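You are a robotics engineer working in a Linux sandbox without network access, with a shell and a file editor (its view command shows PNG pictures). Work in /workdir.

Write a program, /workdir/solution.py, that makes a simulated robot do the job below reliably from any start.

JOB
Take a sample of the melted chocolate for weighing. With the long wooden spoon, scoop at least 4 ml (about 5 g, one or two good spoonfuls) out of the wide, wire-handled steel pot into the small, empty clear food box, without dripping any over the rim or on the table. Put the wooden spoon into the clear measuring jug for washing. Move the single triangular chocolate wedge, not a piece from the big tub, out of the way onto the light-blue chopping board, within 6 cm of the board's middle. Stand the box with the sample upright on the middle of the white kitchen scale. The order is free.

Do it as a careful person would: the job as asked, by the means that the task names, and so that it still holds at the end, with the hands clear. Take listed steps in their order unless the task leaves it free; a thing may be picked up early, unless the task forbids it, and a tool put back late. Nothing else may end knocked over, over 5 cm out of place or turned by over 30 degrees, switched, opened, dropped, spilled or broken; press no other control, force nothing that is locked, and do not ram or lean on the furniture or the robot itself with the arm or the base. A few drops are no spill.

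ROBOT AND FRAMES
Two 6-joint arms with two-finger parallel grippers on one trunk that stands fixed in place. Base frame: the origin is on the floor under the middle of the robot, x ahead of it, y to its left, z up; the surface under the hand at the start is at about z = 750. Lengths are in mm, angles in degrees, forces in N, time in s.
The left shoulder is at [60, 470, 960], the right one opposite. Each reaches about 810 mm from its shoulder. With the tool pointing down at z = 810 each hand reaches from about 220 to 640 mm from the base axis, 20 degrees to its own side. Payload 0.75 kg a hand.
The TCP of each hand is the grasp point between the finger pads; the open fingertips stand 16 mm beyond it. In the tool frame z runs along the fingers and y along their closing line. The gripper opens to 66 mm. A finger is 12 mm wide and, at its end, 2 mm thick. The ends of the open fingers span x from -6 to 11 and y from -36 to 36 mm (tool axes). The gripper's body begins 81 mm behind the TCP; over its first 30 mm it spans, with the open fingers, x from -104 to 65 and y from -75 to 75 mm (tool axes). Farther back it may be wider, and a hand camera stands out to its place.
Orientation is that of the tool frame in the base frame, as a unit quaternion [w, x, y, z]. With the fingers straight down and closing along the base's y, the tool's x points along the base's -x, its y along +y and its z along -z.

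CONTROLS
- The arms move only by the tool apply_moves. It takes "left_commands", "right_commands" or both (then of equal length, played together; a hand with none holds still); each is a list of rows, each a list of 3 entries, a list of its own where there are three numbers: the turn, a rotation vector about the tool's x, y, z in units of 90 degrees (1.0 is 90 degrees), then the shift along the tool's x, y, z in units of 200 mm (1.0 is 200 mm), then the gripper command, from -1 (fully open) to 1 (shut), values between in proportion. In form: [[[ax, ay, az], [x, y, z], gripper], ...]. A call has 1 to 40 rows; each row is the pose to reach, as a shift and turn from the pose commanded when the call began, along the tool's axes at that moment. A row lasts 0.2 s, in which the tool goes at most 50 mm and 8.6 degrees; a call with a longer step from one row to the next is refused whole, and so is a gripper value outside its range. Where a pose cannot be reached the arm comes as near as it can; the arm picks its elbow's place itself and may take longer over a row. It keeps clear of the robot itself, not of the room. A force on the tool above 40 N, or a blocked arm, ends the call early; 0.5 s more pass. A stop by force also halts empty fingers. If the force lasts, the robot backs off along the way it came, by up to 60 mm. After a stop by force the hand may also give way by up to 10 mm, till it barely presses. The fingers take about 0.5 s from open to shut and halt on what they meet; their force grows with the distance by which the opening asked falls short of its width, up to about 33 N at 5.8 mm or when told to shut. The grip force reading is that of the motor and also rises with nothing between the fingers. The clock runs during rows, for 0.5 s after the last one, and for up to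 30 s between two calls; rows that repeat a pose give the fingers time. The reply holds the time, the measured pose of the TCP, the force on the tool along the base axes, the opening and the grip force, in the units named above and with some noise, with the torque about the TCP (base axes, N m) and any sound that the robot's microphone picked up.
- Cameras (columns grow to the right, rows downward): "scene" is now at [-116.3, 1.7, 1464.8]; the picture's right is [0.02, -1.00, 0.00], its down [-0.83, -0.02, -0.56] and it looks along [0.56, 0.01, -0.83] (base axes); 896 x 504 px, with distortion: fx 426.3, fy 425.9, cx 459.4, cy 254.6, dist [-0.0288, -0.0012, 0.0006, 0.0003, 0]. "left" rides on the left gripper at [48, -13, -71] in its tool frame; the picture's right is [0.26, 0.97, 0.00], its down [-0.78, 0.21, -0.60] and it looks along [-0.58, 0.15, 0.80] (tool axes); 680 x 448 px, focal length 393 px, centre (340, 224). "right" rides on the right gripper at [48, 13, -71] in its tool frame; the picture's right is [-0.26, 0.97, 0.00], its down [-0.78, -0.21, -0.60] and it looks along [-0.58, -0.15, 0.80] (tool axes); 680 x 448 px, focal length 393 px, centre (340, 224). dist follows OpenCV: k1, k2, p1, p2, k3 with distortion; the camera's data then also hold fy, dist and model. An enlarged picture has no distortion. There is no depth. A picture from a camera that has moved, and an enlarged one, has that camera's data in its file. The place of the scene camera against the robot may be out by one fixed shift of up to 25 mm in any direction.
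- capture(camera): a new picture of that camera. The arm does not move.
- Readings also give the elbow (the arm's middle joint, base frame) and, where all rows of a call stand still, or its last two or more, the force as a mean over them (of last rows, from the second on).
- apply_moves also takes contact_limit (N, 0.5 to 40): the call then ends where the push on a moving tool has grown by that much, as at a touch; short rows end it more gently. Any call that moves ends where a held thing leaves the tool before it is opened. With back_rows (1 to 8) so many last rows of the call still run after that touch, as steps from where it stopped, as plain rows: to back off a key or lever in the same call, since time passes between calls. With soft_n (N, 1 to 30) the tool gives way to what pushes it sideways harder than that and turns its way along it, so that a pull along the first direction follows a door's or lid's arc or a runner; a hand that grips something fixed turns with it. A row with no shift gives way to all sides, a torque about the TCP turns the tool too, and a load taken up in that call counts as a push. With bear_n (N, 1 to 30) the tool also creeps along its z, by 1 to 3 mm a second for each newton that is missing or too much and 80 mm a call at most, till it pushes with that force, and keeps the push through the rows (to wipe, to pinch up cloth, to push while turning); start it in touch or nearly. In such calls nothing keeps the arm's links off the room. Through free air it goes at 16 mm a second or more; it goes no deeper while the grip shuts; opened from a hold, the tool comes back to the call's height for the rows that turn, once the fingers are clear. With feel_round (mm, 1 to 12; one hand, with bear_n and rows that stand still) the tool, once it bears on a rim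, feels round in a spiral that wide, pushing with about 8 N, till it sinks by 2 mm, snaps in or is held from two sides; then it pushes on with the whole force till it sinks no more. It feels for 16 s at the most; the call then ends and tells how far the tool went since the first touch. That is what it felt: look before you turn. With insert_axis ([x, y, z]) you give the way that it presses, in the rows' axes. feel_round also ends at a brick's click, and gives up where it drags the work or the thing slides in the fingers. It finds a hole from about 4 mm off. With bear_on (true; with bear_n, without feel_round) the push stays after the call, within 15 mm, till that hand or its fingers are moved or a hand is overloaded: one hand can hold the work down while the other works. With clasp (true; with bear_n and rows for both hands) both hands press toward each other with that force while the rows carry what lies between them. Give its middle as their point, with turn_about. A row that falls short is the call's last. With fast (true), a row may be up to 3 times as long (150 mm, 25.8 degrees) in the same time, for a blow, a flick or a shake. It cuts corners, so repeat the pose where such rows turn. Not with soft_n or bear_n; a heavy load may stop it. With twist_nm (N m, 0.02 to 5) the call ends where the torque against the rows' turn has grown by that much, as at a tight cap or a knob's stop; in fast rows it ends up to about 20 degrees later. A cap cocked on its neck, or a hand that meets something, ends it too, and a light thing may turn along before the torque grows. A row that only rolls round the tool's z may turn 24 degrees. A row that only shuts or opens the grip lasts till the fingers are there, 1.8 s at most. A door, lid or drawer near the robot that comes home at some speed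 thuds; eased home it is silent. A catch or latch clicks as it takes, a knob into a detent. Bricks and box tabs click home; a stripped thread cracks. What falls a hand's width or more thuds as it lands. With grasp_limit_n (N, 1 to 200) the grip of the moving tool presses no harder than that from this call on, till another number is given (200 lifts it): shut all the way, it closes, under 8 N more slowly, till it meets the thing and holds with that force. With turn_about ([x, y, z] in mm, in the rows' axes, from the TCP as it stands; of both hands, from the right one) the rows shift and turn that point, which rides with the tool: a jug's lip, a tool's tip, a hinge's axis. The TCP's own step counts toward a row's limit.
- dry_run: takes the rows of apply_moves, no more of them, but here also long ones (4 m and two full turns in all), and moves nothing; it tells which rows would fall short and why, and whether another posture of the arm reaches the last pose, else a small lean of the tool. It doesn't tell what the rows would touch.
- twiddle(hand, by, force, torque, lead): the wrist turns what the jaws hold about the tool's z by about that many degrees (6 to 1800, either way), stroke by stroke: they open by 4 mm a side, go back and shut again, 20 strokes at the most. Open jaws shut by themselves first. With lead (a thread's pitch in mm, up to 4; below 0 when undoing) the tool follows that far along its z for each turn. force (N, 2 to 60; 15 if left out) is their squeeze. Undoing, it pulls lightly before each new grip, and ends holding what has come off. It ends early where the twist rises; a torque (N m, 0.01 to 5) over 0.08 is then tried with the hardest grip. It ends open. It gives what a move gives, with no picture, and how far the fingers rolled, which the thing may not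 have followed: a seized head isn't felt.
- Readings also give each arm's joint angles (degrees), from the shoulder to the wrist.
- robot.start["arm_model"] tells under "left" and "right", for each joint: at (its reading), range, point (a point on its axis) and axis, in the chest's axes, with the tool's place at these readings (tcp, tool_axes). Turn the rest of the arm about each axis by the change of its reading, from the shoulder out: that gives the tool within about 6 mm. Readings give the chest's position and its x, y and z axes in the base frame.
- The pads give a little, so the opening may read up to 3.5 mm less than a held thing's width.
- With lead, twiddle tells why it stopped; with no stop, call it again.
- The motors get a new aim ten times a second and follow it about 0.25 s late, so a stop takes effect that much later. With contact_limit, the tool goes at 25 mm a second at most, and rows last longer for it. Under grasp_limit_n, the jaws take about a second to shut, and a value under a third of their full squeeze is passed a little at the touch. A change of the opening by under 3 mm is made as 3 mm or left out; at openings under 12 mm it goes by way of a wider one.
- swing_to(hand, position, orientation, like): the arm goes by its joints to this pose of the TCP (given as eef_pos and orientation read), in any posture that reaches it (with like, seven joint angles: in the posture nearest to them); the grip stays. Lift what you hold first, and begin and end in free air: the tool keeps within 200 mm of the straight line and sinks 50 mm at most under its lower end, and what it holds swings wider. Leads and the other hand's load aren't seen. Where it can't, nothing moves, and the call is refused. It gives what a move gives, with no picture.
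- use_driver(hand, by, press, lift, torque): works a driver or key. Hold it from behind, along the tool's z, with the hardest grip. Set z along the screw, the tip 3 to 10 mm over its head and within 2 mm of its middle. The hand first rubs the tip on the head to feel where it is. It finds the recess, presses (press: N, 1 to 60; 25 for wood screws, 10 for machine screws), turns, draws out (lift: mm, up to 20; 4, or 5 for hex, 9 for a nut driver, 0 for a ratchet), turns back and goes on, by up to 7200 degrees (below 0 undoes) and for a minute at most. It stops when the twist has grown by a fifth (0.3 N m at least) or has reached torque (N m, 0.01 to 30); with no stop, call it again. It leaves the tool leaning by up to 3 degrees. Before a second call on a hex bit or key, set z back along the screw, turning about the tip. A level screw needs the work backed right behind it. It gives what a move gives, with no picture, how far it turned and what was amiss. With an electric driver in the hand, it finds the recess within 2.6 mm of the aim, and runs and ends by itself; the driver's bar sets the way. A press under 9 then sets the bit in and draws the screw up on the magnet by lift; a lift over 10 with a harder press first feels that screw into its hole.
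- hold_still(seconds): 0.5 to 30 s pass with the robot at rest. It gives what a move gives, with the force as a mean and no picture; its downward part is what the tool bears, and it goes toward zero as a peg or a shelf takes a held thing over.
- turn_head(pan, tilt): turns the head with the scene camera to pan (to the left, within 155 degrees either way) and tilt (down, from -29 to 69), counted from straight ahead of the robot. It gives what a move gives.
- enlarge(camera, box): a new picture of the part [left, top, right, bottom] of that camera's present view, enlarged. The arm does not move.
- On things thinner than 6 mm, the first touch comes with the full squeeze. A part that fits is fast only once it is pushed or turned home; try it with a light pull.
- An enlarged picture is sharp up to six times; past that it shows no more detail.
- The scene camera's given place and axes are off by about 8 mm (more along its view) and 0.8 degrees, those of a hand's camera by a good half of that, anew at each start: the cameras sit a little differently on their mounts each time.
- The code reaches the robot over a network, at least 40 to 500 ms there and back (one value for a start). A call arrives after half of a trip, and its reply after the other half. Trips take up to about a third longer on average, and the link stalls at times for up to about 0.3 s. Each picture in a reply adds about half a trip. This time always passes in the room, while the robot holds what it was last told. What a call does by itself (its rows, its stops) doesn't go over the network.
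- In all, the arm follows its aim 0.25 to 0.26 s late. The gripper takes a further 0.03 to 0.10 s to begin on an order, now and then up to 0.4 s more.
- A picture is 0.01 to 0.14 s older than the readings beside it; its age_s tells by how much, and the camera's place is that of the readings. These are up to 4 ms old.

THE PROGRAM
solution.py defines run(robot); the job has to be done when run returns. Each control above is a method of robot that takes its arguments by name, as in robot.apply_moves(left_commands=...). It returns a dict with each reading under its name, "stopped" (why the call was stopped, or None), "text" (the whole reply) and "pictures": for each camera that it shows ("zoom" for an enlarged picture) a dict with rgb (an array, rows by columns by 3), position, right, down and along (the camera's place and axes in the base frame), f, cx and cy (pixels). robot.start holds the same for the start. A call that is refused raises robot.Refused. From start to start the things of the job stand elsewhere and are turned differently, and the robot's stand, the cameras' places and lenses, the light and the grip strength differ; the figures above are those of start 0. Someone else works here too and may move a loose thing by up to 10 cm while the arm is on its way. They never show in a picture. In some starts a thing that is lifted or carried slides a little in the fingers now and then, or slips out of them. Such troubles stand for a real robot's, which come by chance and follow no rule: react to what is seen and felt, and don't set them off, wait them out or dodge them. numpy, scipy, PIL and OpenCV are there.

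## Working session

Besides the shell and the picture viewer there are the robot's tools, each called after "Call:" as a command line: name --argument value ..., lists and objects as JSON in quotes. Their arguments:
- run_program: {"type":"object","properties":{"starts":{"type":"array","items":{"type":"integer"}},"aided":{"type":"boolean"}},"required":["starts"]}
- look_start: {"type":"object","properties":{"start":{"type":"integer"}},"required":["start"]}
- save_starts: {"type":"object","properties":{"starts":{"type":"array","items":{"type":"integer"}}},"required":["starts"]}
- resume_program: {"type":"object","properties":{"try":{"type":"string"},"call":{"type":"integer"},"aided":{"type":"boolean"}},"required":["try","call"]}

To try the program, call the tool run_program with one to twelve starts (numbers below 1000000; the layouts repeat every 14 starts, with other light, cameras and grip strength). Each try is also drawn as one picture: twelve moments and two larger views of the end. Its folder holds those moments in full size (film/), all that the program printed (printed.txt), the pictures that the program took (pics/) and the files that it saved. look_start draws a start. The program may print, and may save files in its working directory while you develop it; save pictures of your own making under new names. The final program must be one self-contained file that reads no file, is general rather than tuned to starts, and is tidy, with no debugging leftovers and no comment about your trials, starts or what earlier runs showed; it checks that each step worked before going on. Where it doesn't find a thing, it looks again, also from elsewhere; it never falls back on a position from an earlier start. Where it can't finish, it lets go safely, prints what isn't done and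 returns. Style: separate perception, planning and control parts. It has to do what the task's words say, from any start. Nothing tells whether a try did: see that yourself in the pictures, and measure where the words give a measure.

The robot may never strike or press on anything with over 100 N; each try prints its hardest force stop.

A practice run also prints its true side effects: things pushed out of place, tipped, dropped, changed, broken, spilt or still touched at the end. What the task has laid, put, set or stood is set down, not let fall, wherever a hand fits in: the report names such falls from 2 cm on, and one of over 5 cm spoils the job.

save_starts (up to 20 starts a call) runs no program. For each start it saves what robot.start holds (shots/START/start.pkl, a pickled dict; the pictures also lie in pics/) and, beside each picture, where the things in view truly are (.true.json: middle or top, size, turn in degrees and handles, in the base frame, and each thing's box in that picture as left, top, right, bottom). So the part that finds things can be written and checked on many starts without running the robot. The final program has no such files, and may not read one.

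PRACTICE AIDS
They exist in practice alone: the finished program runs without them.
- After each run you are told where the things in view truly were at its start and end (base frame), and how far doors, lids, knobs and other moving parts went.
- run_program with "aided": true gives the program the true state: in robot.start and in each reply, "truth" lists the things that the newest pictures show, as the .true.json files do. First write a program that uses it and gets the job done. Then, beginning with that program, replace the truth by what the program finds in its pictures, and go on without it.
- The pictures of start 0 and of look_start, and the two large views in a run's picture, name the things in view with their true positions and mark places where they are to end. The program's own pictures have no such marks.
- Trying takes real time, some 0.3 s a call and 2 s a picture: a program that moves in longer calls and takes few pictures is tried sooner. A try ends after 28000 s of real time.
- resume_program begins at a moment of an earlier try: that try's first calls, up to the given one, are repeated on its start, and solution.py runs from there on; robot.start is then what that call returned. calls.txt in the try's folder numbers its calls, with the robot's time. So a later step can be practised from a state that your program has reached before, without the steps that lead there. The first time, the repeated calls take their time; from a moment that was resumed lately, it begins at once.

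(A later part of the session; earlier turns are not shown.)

View /workdir/pics/m0.png

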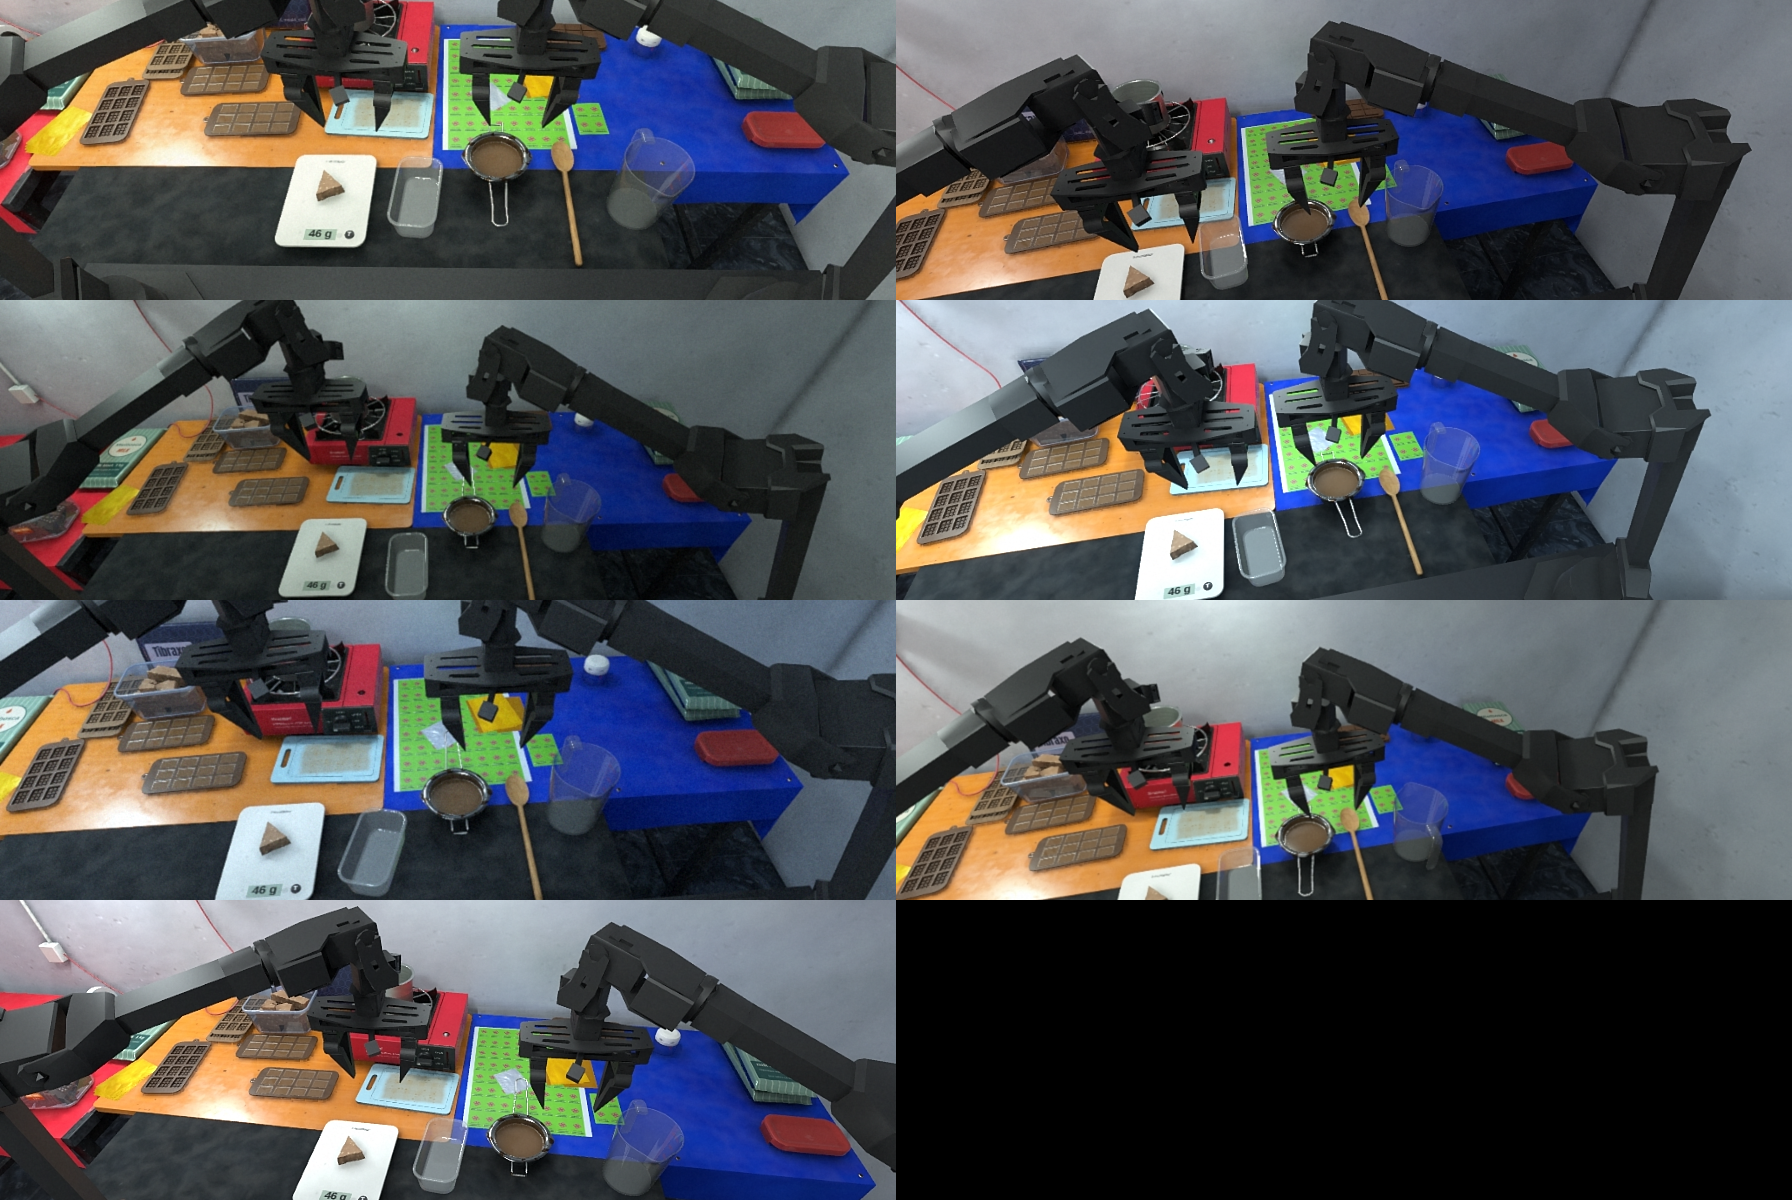

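View /workdir/pics/m1.png

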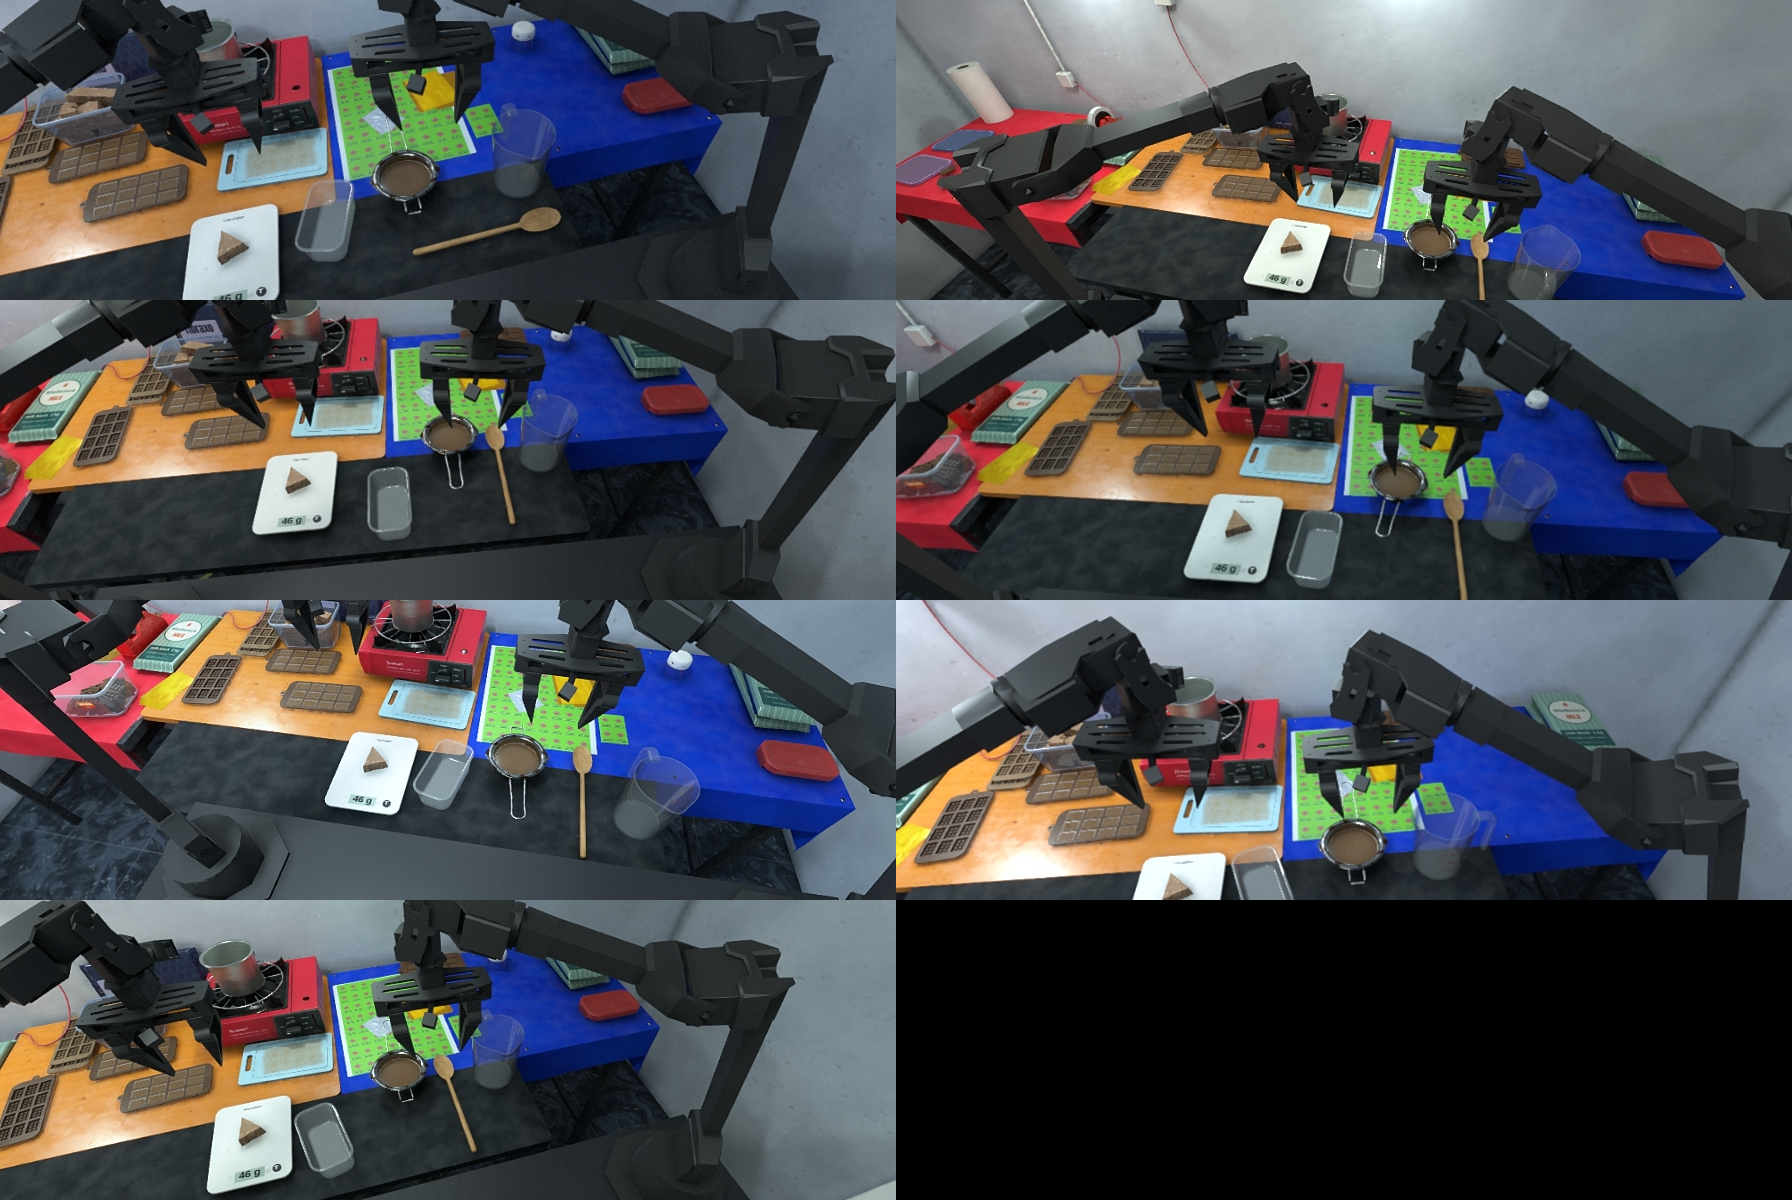

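```bash
mkdir -p /workdir/dev; cd /workdir; cat > dev/lib0.py <<'EOF'
import numpy as np, pickle, json
from scipy.spatial.transform import Rotation as Rot
np.set_printoptions(precision=1, suppress=True, linewidth=200)
def q2R(q): return Rot.from_quat([q[1],q[2],q[3],q[0]]).as_matrix()
def R2q(R):
    q=Rot.from_matrix(R).as_quat(); return [q[3],q[0],q[1],q[2]]
DOWN=np.diag([-1.,1,-1])
def rz(a): return Rot.from_euler('z',a,degrees=True).as_matrix()
def ry(a): return Rot.from_euler('y',a,degrees=True).as_matrix()
def rx(a): return Rot.from_euler('x',a,degrees=True).as_matrix()
class Arm:
    def __init__(s,robot,side):
        s.robot=robot; s.side=side; s.last=robot.start
        s.p=np.array(robot.start[side+'_eef_pos'],float); s.R=q2R(robot.start[side+'_orientation']); s.g=-1.
    def meas(s):
        return np.array(s.last[s.side+'_eef_pos'],float), q2R(s.last[s.side+'_orientation'])
    def row(s,p,R,g):
        return [(Rot.from_matrix(s.R.T@R).as_rotvec(degrees=True)/90).tolist(), (s.R.T@(p-s.p)/200).tolist(), float(g)]
    def path(s,poses,**kw):
        for i in range(0,len(poses),40):
            ch=poses[i:i+40]
            r=s.robot.apply_moves(**{s.side+'_commands':[s.row(*c) for c in ch]},**kw)
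            s.last=r; s.p,s.R,s.g=ch[-1]
            if r['stopped']: print('STOPPED',r['stopped']); break
        return r
    def line(s,p,R,g,v=30,w=6,p0=None,R0=None):
        p0=s.p if p0 is None else p0; R0=s.R if R0 is None else R0
        rv=Rot.from_matrix(R0.T@R).as_rotvec(degrees=True)
        n=int(max(1,np.ceil(np.linalg.norm(p-p0)/v),np.ceil(np.linalg.norm(rv)/w)))
        return [(p0+(p-p0)*k/n, R0@Rot.from_rotvec(rv*k/n,degrees=True).as_matrix(), g) for k in range(1,n+1)]
    def go(s,p=None,R=None,g=None,v=30,w=6,hold=0,tag='',**kw):
        p=s.p if p is None else np.array(p,float); R=s.R if R is None else R; g=s.g if g is None else g
        r=s.path(s.line(p,R,g,v,w)+[(p,R,g)]*hold,**kw); s.show(tag); return r
    def show(s,tag=''):
        p,R=s.meas(); r=s.last
        print(tag,s.side,'t',r['time_s'],'cmd',s.p,'err',p-s.p,'rot',Rot.from_matrix(R@s.R.T).as_rotvec(degrees=True),'F',r[s.side+'_force'],'w',r[s.side+'_gripper_width'],r[s.side+'_finger_force'],'q',r[s.side+'_joint angles'])
def thing(r,name):
    t=r['truth']
    if isinstance(t,dict): t=t.get('things',t)
    for x in t:
        if x['name']==name: return x
EOF
cat dev/lib0.py > solution.py; cat >> solution.py <<'EOF'
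def run(robot):
    print(robot.start['truth'])
    print([a for a in dir(robot) if not a.startswith('_')])
    L=Arm(robot,'left'); Rr=Arm(robot,'right')
    r=L.go([300,480,1080],DOWN)
    print(r['text']); print(r.keys(), r['pictures'].keys())
    Rr.go([300,-480,1080],DOWN)
    r=robot.turn_head(pan=0,tilt=55)
    print(r['text'], r['pictures'].keys())
    r=robot.capture(camera='scene')
    print(r['text']); print(r['truth'])
    for n in ['wooden spoon','melting pot','food box','measuring jug','chocolate wedge']:
        b=thing(r,n)['box']
        z=robot.enlarge(camera='scene',box=[b[0]-10,b[1]-10,b[2]+10,b[3]+10])
        print(n,b,{k:(v if k!='rgb' else v.shape) for k,v in z['pictures']['zoom'].items()}, z['time_s'])
    print(z['text'])
    Rr.go([400,-100,1000],DOWN)
    Rr.go([400,-100,920],DOWN)
    robot.capture(camera='right')
    Rr.go([420,-230,920],DOWN)
    Rr.go([420,-230,850],DOWN)
    r=robot.capture(camera='right')
    print(r['truth'])
    Rr.go(g=1,hold=3)
    r=robot.capture(camera='right')
    L.go([380,243,1000],DOWN)
    L.go([380,243,860],DOWN)
    r=robot.capture(camera='left')
    r=robot.capture(camera='scene')
    r=robot.dry_run(right_commands=[Rr.row(np.array([400,-100,900.]),ry(80)@DOWN,1)])
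    print(r)
EOF
```

```text
(no output)
```

Call:
run_program --starts '[0]' --aided true

```text
start 0: the program crashed; ended at 8 s after 4 calls; force stops 0; side effects: none; picture: runs/002_start0/film.png
truly, at the start (base frame, mm): wooden spoon middle [370.0, -230.0, 758.0], turned 0.0 degrees; melting pot middle [399.0, -84.0, 784.0], turned -91.0 degrees; food box middle [350.0, 72.0, 780.0], turned 175.0 degrees; measuring jug middle [366.0, -355.0, 822.0], turned 0.0 degrees; chocolate wedge middle [381.0, 243.0, 779.0], turned -90.0 degrees; chopping board top [607.0, 163.0, 758.0], turned -93.0 degrees; kitchen scale pan top [378.0, 250.0, 768.0], turned -90.0 degrees; kitchen scale tare button middle [274.0, 195.0, 769.0], slid to -0.0 (shut 0.0, open 2.0); kitchen scale middle [360.0, 250.0, 759.0], turned -90.0 degrees
truly, at the end (base frame, mm): wooden spoon middle [370.0, -230.0, 758.0], turned 0.0 degrees; melting pot middle [399.0, -84.0, 784.0], turned -91.0 degrees; food box middle [350.0, 72.0, 780.0], turned 175.0 degrees; measuring jug middle [366.0, -355.0, 822.0], turned 0.0 degrees; chocolate wedge middle [381.0, 243.0, 779.0], turned -90.0 degrees; chopping board top [607.0, 163.0, 758.0], turned -93.0 degrees; kitchen scale pan top [378.0, 250.0, 768.0], turned -90.0 degrees; kitchen scale middle [360.0, 250.0, 759.0], turned -90.0 degrees; kitchen scale tare button middle [274.0, 195.0, 769.0], slid to -0.0 (shut 0.0, open 2.0); filled mould middle [589.0, 475.0, 753.0], turned 2.0 degrees
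truly, parts that move: kitchen scale tare button slides from 0 (shut) to 2 (open) mm: -0 at the start, -0 to -0 on the way, -0 at the end
.003, 0.0, 1.0, -0.009]
left_force: [5.7, -1.7, 1.0]
left_wrist_torque: [0.06, -0.27, 0.02]
left_gripper_width: 66.0
left_finger_force: 0.0
left_joint angles: [-3.3, -22.3, 0.0, 109.2, 1.0, 93.7, -3.2]
left_elbow: [1.0, 467.0, 1260.0]
right_eef_pos: [301.6, -478.9, 1077.6]
right_orientation: [-0.005, 0.001, 1.0, 0.008]
right_force: [6.7, 1.3, 3.1]
right_wrist_torque: [-0.1, -0.02, -0.05]
right_gripper_width: 66.0
right_finger_force: 0.1
right_joint angles: [-2.8, -21.7, 0.0, 108.6, 0.8, 93.8, -2.6]
right_elbow: [5.0, -467.1, 1260.9]
chest position: [0.2, -0.1, 960.0]
chest axes: [[1.0, 0.0, 0.0], [0.0, 1.0, 0.0], [0.0, 0.0, 1.0]]
head pan, tilt: [0.1, 55.1] dict_keys([])
taken
[{'name': 'wooden spoon', 'centre': [370.0, -230.0, 758.0], 'size': [299.0, 48.0, 16.0], 'yaw': 0.0, 'tilt': 0, 'foot_top_z': [750.0, 766.0], 'handles': [[310.0, -230.0, 756.0]]}, {'name': 'melting pot', 'centre': [399.0, -84.0, 784.0], 'size': [131.0, 268.0, 69.0], 'yaw': -91.0, 'tilt': 0, 'foot_top_z': [750.0, 819.0]}, {'name': 'food box', 'centre': [350.0, 72.0, 780.0], 'size': [162.0, 90.0, 61.0], 'yaw': 175.0, 'tilt': 0, 'foot_top_z': [750.0, 811.0]}, {'name': 'measuring jug', 'centre': [366.0, -355.0, 822.0], 'size': [173.0, 120.0, 145.0], 'yaw': 0.0, 'tilt': 0, 'foot_top_z': [750.0, 895.0], 'handles': [[446.0, -355.0, 830.0]]}, {'name': 'chocolate wedge', 'centre': [381.0, 243.0, 779.0], 'size': [53.0, 68.0, 23.0], 'yaw': -90.0, 'tilt': 0, 'foot_top_z': [768.0, 791.0]}, {'name': 'chopping board', 'top': [607.0, 163.0, 758.0], 'size': [180.0, 120.0], 'yaw': -93.0}, {'name': 'kitchen scale pan', 'top': [378.0, 250.0, 768.0], 'size': [146.0, 140.0], 'yaw': -90.0},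 {'name': 'kitchen scale', 'centre': [360.0, 250.0, 759.0], 'size': [170.0, 220.0, 18.0], 'yaw': -90.0, 'tilt': 0, 'foot_top_z': [750.0, 768.0]}, {'name': 'kitchen scale tare button', 'centre': [274.0, 195.0, 769.0], 'handles': [[274.0, 195.0, 771.0]], 'moves': 'slides', 'axis': [0.0, 0.0, -1.0], 'now': -0.0, 'shut_open': [0.0, 2.0]}, {'name': 'filled mould', 'centre': [589.0, 475.0, 753.0], 'size': [107.0, 224.0, 7.0], 'yaw': 2.0, 'tilt': 0, 'foot_top_z': [750.0, 757.0]}]
Traceback (most recent call last):
  File "solution.py", line 54, in run
    b=thing(r,n)['box']
      ~~~~~~~~~~^^^^^^^
KeyError: 'box'
```

```bash
cd /workdir; ls -R runs/002_start0; cat runs/002_start0/calls.txt; head -c 2500 runs/002_start0/printed.txt | tail -c 1300; cat >> dev/lib0.py <<'EOF'
def proj(cam,P):
    P=np.atleast_2d(np.array(P,float))-cam['position']
    x=P@cam['right']/(P@cam['along']); y=P@cam['down']/(P@cam['along'])
    if 'dist' in cam:
        k1,k2,p1,p2,k3=cam['dist']; r2=x*x+y*y; d=1+k1*r2+k2*r2*r2+k3*r2**3
        x,y=x*d+2*p1*x*y+p2*(r2+2*x*x), y*d+p1*(r2+2*y*y)+2*p2*x*y
    return np.stack([cam['cx']+cam['f']*x, cam['cy']+cam.get('fy',cam['f'])*y],1)
def tbox(cam,t,m=12):
    c=np.array(t['centre']); s=np.array(t['size'])/2
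    P=[c+rz(t['yaw'])@(s*[a,b,d]) for a in(-1,1) for b in(-1,1) for d in(-1,1)]
    u=proj(cam,P); return [int(u[:,0].min()-m),int(u[:,1].min()-m),int(u[:,0].max()+m),int(u[:,1].max()+m)]
EOF
python3 - <<'EOF'
s=open('/workdir/solution.py').read()
body=s[s.index('def run(robot)'):].replace("b=thing(r,n)['box']","b=tbox(r['pictures']['scene'],thing(r,n),5)").replace("print(robot.start['truth'])","pass").replace("print(r['truth'])","pass").replace("print(r['text'], r['pictures'].keys())","pass")
open('/workdir/solution.py','w').write(open('/workdir/dev/lib0.py').read()+body)
EOF
```

```text
runs/002_start0:
calls.txt
film
film.png
pics
printed.txt
solution.py

runs/002_start0/film:
00_0s.png
01_0s.png
02_7s.png
03_7s.png
04_7s.png
05_7s.png
06_8s.png
07_8s.png
08_8s.png
09_8s.png
10_8s.png
11_8s.png

runs/002_start0/pics:
000_left.json
000_left.png
000_right.json
000_right.png
000_scene.json
000_scene.png
005_scene.json
005_scene.png
1 3.1 s apply_moves
2 6.6 s apply_moves
3 7.9 s turn_head
4 8.2 s capture
'centre': [360.0, 250.0, 759.0], 'size': [170.0, 220.0, 18.0], 'yaw': -90.0, 'tilt': 0, 'foot_top_z': [750.0, 768.0]}]
['Refused', 'start']
 left t 3.1 cmd [ 300.  480. 1080.] err [-0.7 -0.8 -3.1] rot [-0.8  0.5 -0.1] F [8.4, -0.5, 3.6] w 66.0 0.0 q [-2.8, -22.3, 0.0, 109.1, 0.8, 93.6, -2.9]
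time_s: 3.1
left_eef_pos: [299.3, 479.2, 1076.9]
left_orientation: [-0.004, 0.001, 1.0, -0.007]
left_force: [8.4, -0.5, 3.6]
left_wrist_torque: [0.06, -0.27, 0.02]
left_gripper_width: 66.0
left_finger_force: 0.0
left_joint angles: [-2.8, -22.3, 0.0, 109.1, 0.8, 93.6, -2.9]
left_elbow: [1.0, 467.0, 1260.0]
right_eef_pos: [276.1, -89.0, 1081.3]
right_orientation: [-0.003, -0.001, 1.0, -0.005]
right_force: [-3.6, -5.0, -4.2]
right_wrist_torque: [0.24, -0.21, -0.06]
right_gripper_width: 66.0
right_finger_force: 0.1
right_joint angles: [60.4, 17.1, 0.0, 62.9, 0.1, 100.7, 60.3]
right_elbow: [132.0, -344.0, 1229.0]
left joints allow a turn about the tool's z of: [170.0, -170.0]
chest position: [0.2, -0.1, 960.0]
chest axes: [[1.0, 0.0, 0.0], [0.0, 1.0, 0.0], [0.0, 0.0, 1.0]]
head pan, tilt: [1.1, 56.1]
dict_keys(['stopped', 'text', 'time_s', 'left_eef_pos', 'left_orientation', 'left_force', 'left_wrist_torque', 'left_gripper_width', 'left_finger_force', 'left_joint angles', 'left_elbow', 'right_eef_
```

Call:
run_program --starts '[0]' --aided true

```text
start 0: the program crashed; ended at 9 s after 5 calls; force stops 0; side effects: none; picture: runs/003_start0/film.png
truly, at the start (base frame, mm): wooden spoon middle [370.0, -230.0, 758.0], turned 0.0 degrees; melting pot middle [399.0, -84.0, 784.0], turned -91.0 degrees; food box middle [350.0, 72.0, 780.0], turned 175.0 degrees; measuring jug middle [366.0, -355.0, 822.0], turned 0.0 degrees; chocolate wedge middle [381.0, 243.0, 779.0], turned -90.0 degrees; chopping board top [607.0, 163.0, 758.0], turned -93.0 degrees; kitchen scale pan top [378.0, 250.0, 768.0], turned -90.0 degrees; kitchen scale tare button middle [274.0, 195.0, 769.0], slid to -0.0 (shut 0.0, open 2.0); kitchen scale middle [360.0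, 250.0, 759.0], turned -90.0 degrees
truly, at the end (base frame, mm): wooden spoon middle [370.0, -230.0, 758.0], turned 0.0 degrees; melting pot middle [399.0, -84.0, 784.0], turned -91.0 degrees; food box middle [350.0, 72.0, 780.0], turned 175.0 degrees; measuring jug middle [366.0, -355.0, 822.0], turned 0.0 degrees; chocolate wedge middle [381.0, 243.0, 779.0], turned -90.0 degrees; chopping board top [607.0, 163.0, 758.0], turned -93.0 degrees; kitchen scale pan top [378.0, 250.0, 768.0], turned -90.0 degrees; kitchen scale middle [360.0, 250.0, 759.0], turned -90.0 degrees; kitchen scale tare button middle [274.0, 195.0, 769.0], slid to -0.0 (shut 0.0, open 2.0); filled mould middle [589.0, 475.0, 753.0], turned 2.0 degrees
truly, parts that move: kitchen scale tare button slides from 0 (shut) to 2 (open) mm: -0 at the start, -0 to -0 on the way, -0 at the end
['Refused', 'start']
 left t 3.1 cmd [ 300.  480. 1080.] err [-0.9 -0.8 -3.1] rot [-0.8  0.5  0. ] F [9.5, -0.4, 6.2] w 66.0 0.0 q [-2.8, -22.3, 0.0, 109.2, 0.8, 93.6, -2.9]
time_s: 3.1
left_eef_pos: [299.1, 479.2, 1076.9]
left_orientation: [-0.004, 0.0, 1.0, -0.007]
left_force: [9.5, -0.4, 6.2]
left_wrist_torque: [0.06, -0.03, 0.02]
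left_gripper_width: 66.0
left_finger_force: 0.0
left_joint angles: [-2.8, -22.3, 0.0, 109.2, 0.8, 93.6, -2.9]
left_elbow: [1.0, 467.0, 1260.0]
right_eef_pos: [276.1, -89.0, 1081.3]
right_orientation: [-0.003, -0.001, 1.0, -0.005]
right_force: [-3.7, -5.0, -4.2]
right_wrist_torque: [0.24, -0.21, -0.06]
right_gripper_width: 66.0
right_finger_force: 0.1
right_joint angles: [60.4, 17.1, 0.0, 62.9, 0.1, 100.7, 60.3]
right_elbow: [132.0, -344.0, 1229.0]
left joints allow a turn about the tool's z of: [170.0, -170.0]
chest position: [0.2, -0.1, 960.0]
chest axes: [[1.0, 0.0, 0.0], [0.0, 1.0, 0.0], [0.0, 0.0, 1.0]]
head pan, tilt: [1.1, 56.1]
dict_keys(['stopped', 'text', 'time_s', 'left_eef_pos', 'left_orientation', 'left_force', 'left_wrist_torque', 'left_gripper_width', 'left_finger_force', 'left_joint angles', 'left_elbow', 'right_eef_pos', 'right_orientation', 'right_force', 'right_wrist_torque', 'right_gripper_width', 'right_finger_force', 'right_joint angles', 'right_elbow', "left joints allow a turn about the tool's z of", 'chest position', 'chest axes', 'head pan, tilt', 'truth', 'pictures']) dict_keys([])
 right t 6.6 cmd [ 300. -480. 1080.] err [ 1.4  2.5 -2. ] rot [ 0.9  0.5 -0. ] F [8.9, 0.3, 6.0] w 66.0 0.1 q [-2.5, -21.8, 0.0, 108.5, 0.8, 93.8, -2.4]
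taken
Traceback (most recent call last):
  File "solution.py", line 67, in run
    print(n,b,{k:(v if k!='rgb' else v.shape) for k,v in z['pictures']['zoom'].items()}, z['time_s'])
                                                                                         ~^^^^^^^^^^
KeyError: 'time_s'
```

```bash
cd /workdir; sed -i "s/, z\['time_s'\])/, z.keys())/; s/print(r\['text'\]); print(r.keys(), r\['pictures'\].keys())/pass/" solution.py
```

```text
(no output)
```

Call:
run_program --starts '[0]' --aided true

```text
start 0: the program ran to its end; ended at 27 s after 22 calls; force stops 0; side effects: none; picture: runs/004_start0/film.png
truly, at the start (base frame, mm): wooden spoon middle [370.0, -230.0, 758.0], turned 0.0 degrees; melting pot middle [399.0, -84.0, 784.0], turned -91.0 degrees; food box middle [350.0, 72.0, 780.0], turned 175.0 degrees; measuring jug middle [366.0, -355.0, 822.0], turned 0.0 degrees; chocolate wedge middle [381.0, 243.0, 779.0], turned -90.0 degrees; chopping board top [607.0, 163.0, 758.0], turned -93.0 degrees; kitchen scale pan top [378.0, 250.0, 768.0], turned -90.0 degrees; kitchen scale tare button middle [274.0, 195.0, 769.0], slid to -0.0 (shut 0.0, open 2.0); kitchen scale middle [360.0, 250.0, 759.0], turned -90.0 degrees
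truly, at the end (base frame, mm): wooden spoon middle [370.0, -230.0, 758.0], turned 0.0 degrees; melting pot middle [399.0, -84.0, 784.0], turned -91.0 degrees; food box middle [350.0, 72.0, 780.0], turned 175.0 degrees; measuring jug middle [366.0, -355.0, 822.0], turned 0.0 degrees; chocolate wedge middle [381.0, 243.0, 779.0], turned -90.0 degrees; chopping board top [607.0, 163.0, 758.0], turned -93.0 degrees; kitchen scale pan top [378.0, 250.0, 768.0], turned -90.0 degrees; kitchen scale middle [360.0, 250.0, 759.0], turned -90.0 degrees; kitchen scale tare button middle [274.0, 195.0, 769.0], slid to -0.0 (shut 0.0, open 2.0); label strip middle [602.0, -312.0, 751.0], its own corners [[550.0, -281.0, 750.0], [554.0, -349.0, 750.0], [654.0, -343.0, 750.0], [650.0, -276.0, 750.0]], 100% lying open; chopping board middle [608.0, 175.0, 754.0], turned -93.0 degrees; foil wrapper middle [671.0, -83.0, 751.0], its own corners [[621.0, -87.0, 751.0], [660.0, -132.0, 751.0], [721.0, -80.0, 751.0], [681.0, -34.0, 751.0]], 100% lying open; foil wrapper middle [668.0, -77.0, 751.0], its own corners [[619.0, -69.0, 751.0], [647.0, -122.0, 751.0], [717.0, -85.0, 750.0], [689.0, -32.0, 751.0]], 100% lying open; foil wrapper middle [674.0, -85.0, 751.0], its own corners [[624.0, -83.0, 751.0], [658.0, -132.0, 751.0], [724.0, -88.0, 751.0], [690.0, -38.0, 751.0]], 100% lying open; gas knob middle [669.0, 143.0, 798.0], turned to 0.0 degrees (shut 0.0, open 170.0); label sheet middle [703.0, -116.0, 750.0], its own corners [[501.0, 28.0, 750.0], [507.0, -269.0, 751.0], [905.0, -260.0, 750.0], [899.0, 36.0, 750.0]], 100% lying open
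truly, parts that move: kitchen scale tare button slides from 0 (shut) to 2 (open) mm: -0 at the start, -0 to -0 on the way, -0 at the end; cartridge lever slides from 0 (shut) to 34 (open) mm: 34 at the start, 34 to 34 on the way, 34 at the end; gas knob turns from 0 (shut) to 170 (open) degrees: 0 at the start, 0 to 0 on the way, 0 at the end
: -90.0, 'tilt': 0, 'foot_top_z': [768.0, 791.0]}, {'name': 'chopping board', 'top': [607.0, 163.0, 758.0], 'size': [180.0, 120.0], 'yaw': -93.0}, {'name': 'kitchen scale pan', 'top': [378.0, 250.0, 768.0], 'size': [146.0, 140.0], 'yaw': -90.0}, {'name': 'kitchen scale', 'centre': [360.0, 250.0, 759.0], 'size': [170.0, 220.0, 18.0], 'yaw': -90.0, 'tilt': 0, 'foot_top_z': [750.0, 768.0]}, {'name': 'kitchen scale tare button', 'centre': [274.0, 195.0, 769.0], 'handles': [[274.0, 195.0, 771.0]], 'moves': 'slides', 'axis': [0.0, 0.0, -1.0], 'now': -0.0, 'shut_open': [0.0, 2.0]}, {'name': 'label strip', 'centre': [602.0, -312.0, 751.0], 'corners': [[654.0, -343.0, 750.0], [650.0, -276.0, 750.0], [550.0, -281.0, 750.0], [554.0, -349.0, 750.0]], 'top_z': 751.0, 'own_corners': [[550.0, -281.0, 750.0], [554.0, -349.0, 750.0], [654.0, -343.0, 750.0], [650.0, -276.0, 750.0]], 'lies_open': 1.0}, {'name': 'chopping board', 'centre': [608.0, 175.0, 754.0], 'size': [236.0, 146.0, 8.0], 'yaw': -93.0, 'tilt': 0, 'foot_top_z': [750.0, 758.0]}, {'name': 'foil wrapper', 'centre': [671.0, -83.0, 751.0], 'corners': [[721.0, -80.0, 751.0], [681.0, -34.0, 751.0], [621.0, -87.0, 751.0], [660.0, -132.0, 751.0]], 'top_z': 751.0, 'own_corners': [[621.0, -87.0, 751.0], [660.0, -132.0, 751.0], [721.0, -80.0, 751.0], [681.0, -34.0, 751.0]], 'lies_open': 1.0}, {'name': 'foil wrapper', 'centre': [668.0, -77.0, 751.0], 'corners': [[717.0, -85.0, 750.0], [689.0, -32.0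, 751.0], [619.0, -69.0, 751.0], [647.0, -122.0, 751.0]], 'top_z': 751.0, 'own_corners': [[619.0, -69.0, 751.0], [647.0, -122.0, 751.0], [717.0, -85.0, 750.0], [689.0, -32.0, 751.0]], 'lies_open': 1.0}, {'name': 'foil wrapper', 'centre': [674.0, -85.0, 751.0], 'corners': [[724.0, -88.0, 751.0], [690.0, -38.0, 751.0], [624.0, -83.0, 751.0], [658.0, -132.0, 751.0]], 'top_z': 752.0, 'own_corners': [[624.0, -83.0, 751.0], [658.0, -132.0, 751.0], [724.0, -88.0, 751.0], [690.0, -38.0, 751.0]], 'lies_open': 1.0}, {'name': 'gas knob', 'centre': [669.0, 143.0, 798.0], 'handles': [[660.0, 143.0, 798.0]], 'moves': 'turns', 'axis': [1.0, -0.02, 0.0], 'pivot': [678.0, 143.0, 798.0], 'now': 0.0, 'shut_open': [0.0, 170.0]}, {'name': 'label sheet', 'centre': [703.0, -116.0, 750.0], 'corners': [[905.0, -260.0, 750.0], [899.0, 36.0, 750.0], [501.0, 28.0, 750.0], [507.0, -269.0, 751.0]], 'top_z': 751.0, 'own_corners': [[501.0, 28.0, 750.0], [507.0, -269.0, 751.0], [905.0, -260.0, 750.0], [899.0, 36.0, 750.0]], 'lies_open': 1.0}], 'pictures': {}}
```

```bash
cd /workdir; cut -c1-520 runs/004_start0/printed.txt; ls runs/004_start0/pics; cat runs/004_start0/calls.txt | tr '\n' ';'
cat > dev/mont.py <<'EOF'
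import sys
from PIL import Image
# usage: mont.py out cols cellw files...
out=sys.argv[1]; cols=int(sys.argv[2]); w=int(sys.argv[3]); fs=sys.argv[4:]
ims=[Image.open(f).convert('RGB') for f in fs]
ims=[i.resize((w,int(i.height*w/i.width))) if i.width>=i.height else i.resize((int(i.width*w/i.height),w)) for i in ims]
from PIL import ImageDraw
rows=[ims[i:i+cols] for i in range(0,len(ims),cols)]
H=sum(max(i.height for i in r) for r in rows); W=max(sum(i.width for i in r) for r in rows)
m=Image.new('RGB',(W,H)); y=0;k=0
d=ImageDraw.Draw(m)
for r in rows:
    x=0
    for i in r:
        m.paste(i,(x,y)); d.text((x+3,y+3),fs[k].split('/')[-1],fill=(255,255,0)); x+=i.width;k+=1
    y+=max(i.height for i in r)
m.save(out)
EOF
python3 dev/mont.py pics/a.png 3 640 runs/004_start0/pics/*zoom*.png;  python3 dev/mont.py pics/b.png 2 680 $(ls runs/004_start0/pics/*right.png runs/004_start0/pics/*left.png | grep -v 000_)
```

```text
['Refused', 'start']
 left t 3.1 cmd [ 300.  480. 1080.] err [-0.7 -0.8 -3.1] rot [-0.8  0.5 -0.1] F [8.4, -0.5, 3.6] w 66.0 0.0 q [-2.8, -22.3, 0.0, 109.1, 0.8, 93.6, -2.9]
 right t 6.6 cmd [ 300. -480. 1080.] err [ 1.5  2.9 -2.4] rot [ 0.8  0.6 -0. ] F [9.2, 0.3, 6.0] w 66.0 0.1 q [-2.3, -21.7, 0.0, 108.5, 0.8, 93.8, -2.3]
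taken
wooden spoon [547, 195, 605, 333] {'position': array([-114.7,    0.1, 1466.4]), 'right': array([ 0., -1.,  0.]), 'down': array([-0.8, -0. , -0.6]), 'along': array([ 0.6,  0. , -0.8]), 'f': 1356.6, 'cx': 75.7, 'cy': 222.7, 'age_s': 0.047, 'rgb': (506, 896, 3)} dict_keys(['stopped', 'text', '3.18 times; it has an f, cx and cy of its own', 'truth', 'pictures'])
melting pot [463, 173, 548, 312] {'position': array([-114.7,    0.1, 1466.4]), 'right': array([ 0., -1.,  0.]), 'down': array([-0.8, -0. , -0.6]), 'along': array([ 0.6,  0. , -0.8]), 'f': 1350.7, 'cx': 301.3, 'cy': 291.3, 'age_s': 0.049, 'rgb': (506, 896, 3)} dict_keys(['stopped', 'text', '3.17 times; it has an f, cx and cy of its own', 'truth', 'pictures'])
food box [385, 211, 455, 311] {'position': array([-114.7,    0.1, 1466.4]), 'right': array([ 0., -1.,  0.]), 'down': array([-0.8, -0. , -0.6]), 'along': array([ 0.6,  0. , -0.8]), 'f': 1791.0, 'cx': 613.7, 'cy': 225.9, 'age_s': 0.048, 'rgb': (506, 896, 3)} dict_keys(['stopped', 'text', '4.20 times; it has an f, cx and cy of its own', 'truth', 'pictures'])
measuring jug [592, 176, 717, 305] {'position': array([-114.7,    0.1, 1466.4]), 'right': array([ 0., -1.,  0.]), 'down': array([-0.8, -0. , -0.6]), 'along': array([ 0.6,  0. , -0.8]), 'f': 1426.8, 'cx': -211.3, 'cy': 301.0, 'age_s': 0.037, 'rgb': (506, 896, 3)} dict_keys(['stopped', 'text', '3.35 times; it has an f, cx and cy of its own', 'truth', 'pictures'])
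chocolate wedge [314, 225, 359, 270] {'position': array([-114.7,    0.1, 1466.4]), 'right': array([ 0., -1.,  0.]), 'down': array([-0.8, -0. , -0.6]), 'along': array([ 0.6,  0. , -0.8]), 'f': 3298.8, 'cx': 1402.1, 'cy': 308.1, 'age_s': 0.035, 'rgb': (506, 896, 3)} dict_keys(['stopped', 'text', '7.74 times; it has an f, cx and cy of its own', 'truth', 'pictures'])
7.74 times; it has an f, cx and cy of its own
 right t 13.8 cmd [ 400. -100. 1000.] err [-1.4 -3.9  3.9] rot [0.3 0.1 0. ] F [-14.3, -15.1, -7.2] w 66.0 0.1 q [47.1, 29.1, 0.0, 58.9, 0.4, 91.8, 47.1]
 right t 15.2 cmd [ 400. -100.  920.] err [1.4 0.  9.3] rot [ 0.7 -0.1 -0.1] F [2.2, 0.7, 5.4] w 66.0 0.1 q [47.1, 31.3, 0.0, 69.5, 0.4, 78.7, 47.1]
 right t 17.3 cmd [ 420. -230.  920.] err [ -2.5   2.2 -10.4] rot [-0.6  1.6 -0.1] F [14.4, 11.6, -2.1] w 66.0 0.2 q [34.0, 20.2, 0.0, 91.7, 0.4, 69.8, 33.9]
 right t 18.7 cmd [ 420. -230.  850.] err [0.4 2.7 7. ] rot [ 0.7 -0.3 -0.1] F [1.6, 1.2, 5.6] w 66.0 0.0 q [33.8, 23.7, 0.0, 97.2, 0.5, 58.5, 33.5]
 right t 21.0 cmd [ 420. -230.  850.] err [1.  2.4 5.4] rot [ 0.8 -0.3  0.1] F [-1.7, -0.7, 4.6] w 0.0 26.3 q [33.7, 23.8, 0.0, 97.4, 0.5, 58.1, 33.2]
 left t 23.9 cmd [ 380.  243. 1000.] err [-3.   3.1  1.4] rot [-0.5  0.5 -0. ] F [-10.9, 8.6, -4.5] w 66.0 0.1 q [34.9, 6.4, 0.0, 93.2, 0.7, 80.5, 34.8]
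 left t 25.7 cmd [380. 243. 860.] err [ 0.4 -2.1  6.5] rot [-0.9 -0.3  0. ] F [3.2, -1.6, 7.0] w 66.0 0.0 q [35.3, 16.2, 0.0, 107.3, 0.6, 55.8, 34.9]
{'stopped': None, 'text': 'right hand would fall short: row 1 (row 1: joint 5 at its end (1 is at the shoulder); short by 53.0 mm and 30.0 degrees; no clear posture reaches the last pose from here)', 'right hand would fall short': 'row 1 (row 1: joint 5 at its end (1 is at the shoulder); short by 53.0 mm and 30.0 degrees; no clear posture reaches the last pose from here)', 'truth': [{'name': 'wooden spoon', 'centre': [370.0, -230.0, 758.0], 'size': [299.0, 48.0, 16.0], 'yaw': 0.0, 'tilt': 0, 'foot_top_z': [750.0, 7
000_left.json
000_left.png
000_right.json
000_right.png
000_scene.json
000_scene.png
005_scene.json
005_scene.png
006_zoom.json
006_zoom.png
007_zoom.json
007_zoom.png
008_zoom.json
008_zoom.png
009_zoom.json
009_zoom.png
010_zoom.json
010_zoom.png
014_right.json
014_right.png
017_right.json
017_right.png
020_right.json
020_right.png
024_left.json
024_left.png
025_scene.json
025_scene.png
1 3.1 s apply_moves;2 6.6 s apply_moves;3 7.9 s turn_head;4 8.2 s capture;5 8.6 s enlarge;6 8.9 s enlarge;7 9.3 s enlarge;8 9.7 s enlarge;9 10.1 s enlarge;10 13.8 s apply_moves;11 15.2 s apply_moves;12 15.4 s capture;13 17.3 s apply_moves;14 18.7 s apply_moves;15 18.9 s capture;16 21.0 s apply_moves;17 21.2 s capture;18 23.9 s apply_moves;19 25.7 s apply_moves;20 25.9 s capture;21 26.3 s capture;22 26.7 s dry_run;
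```

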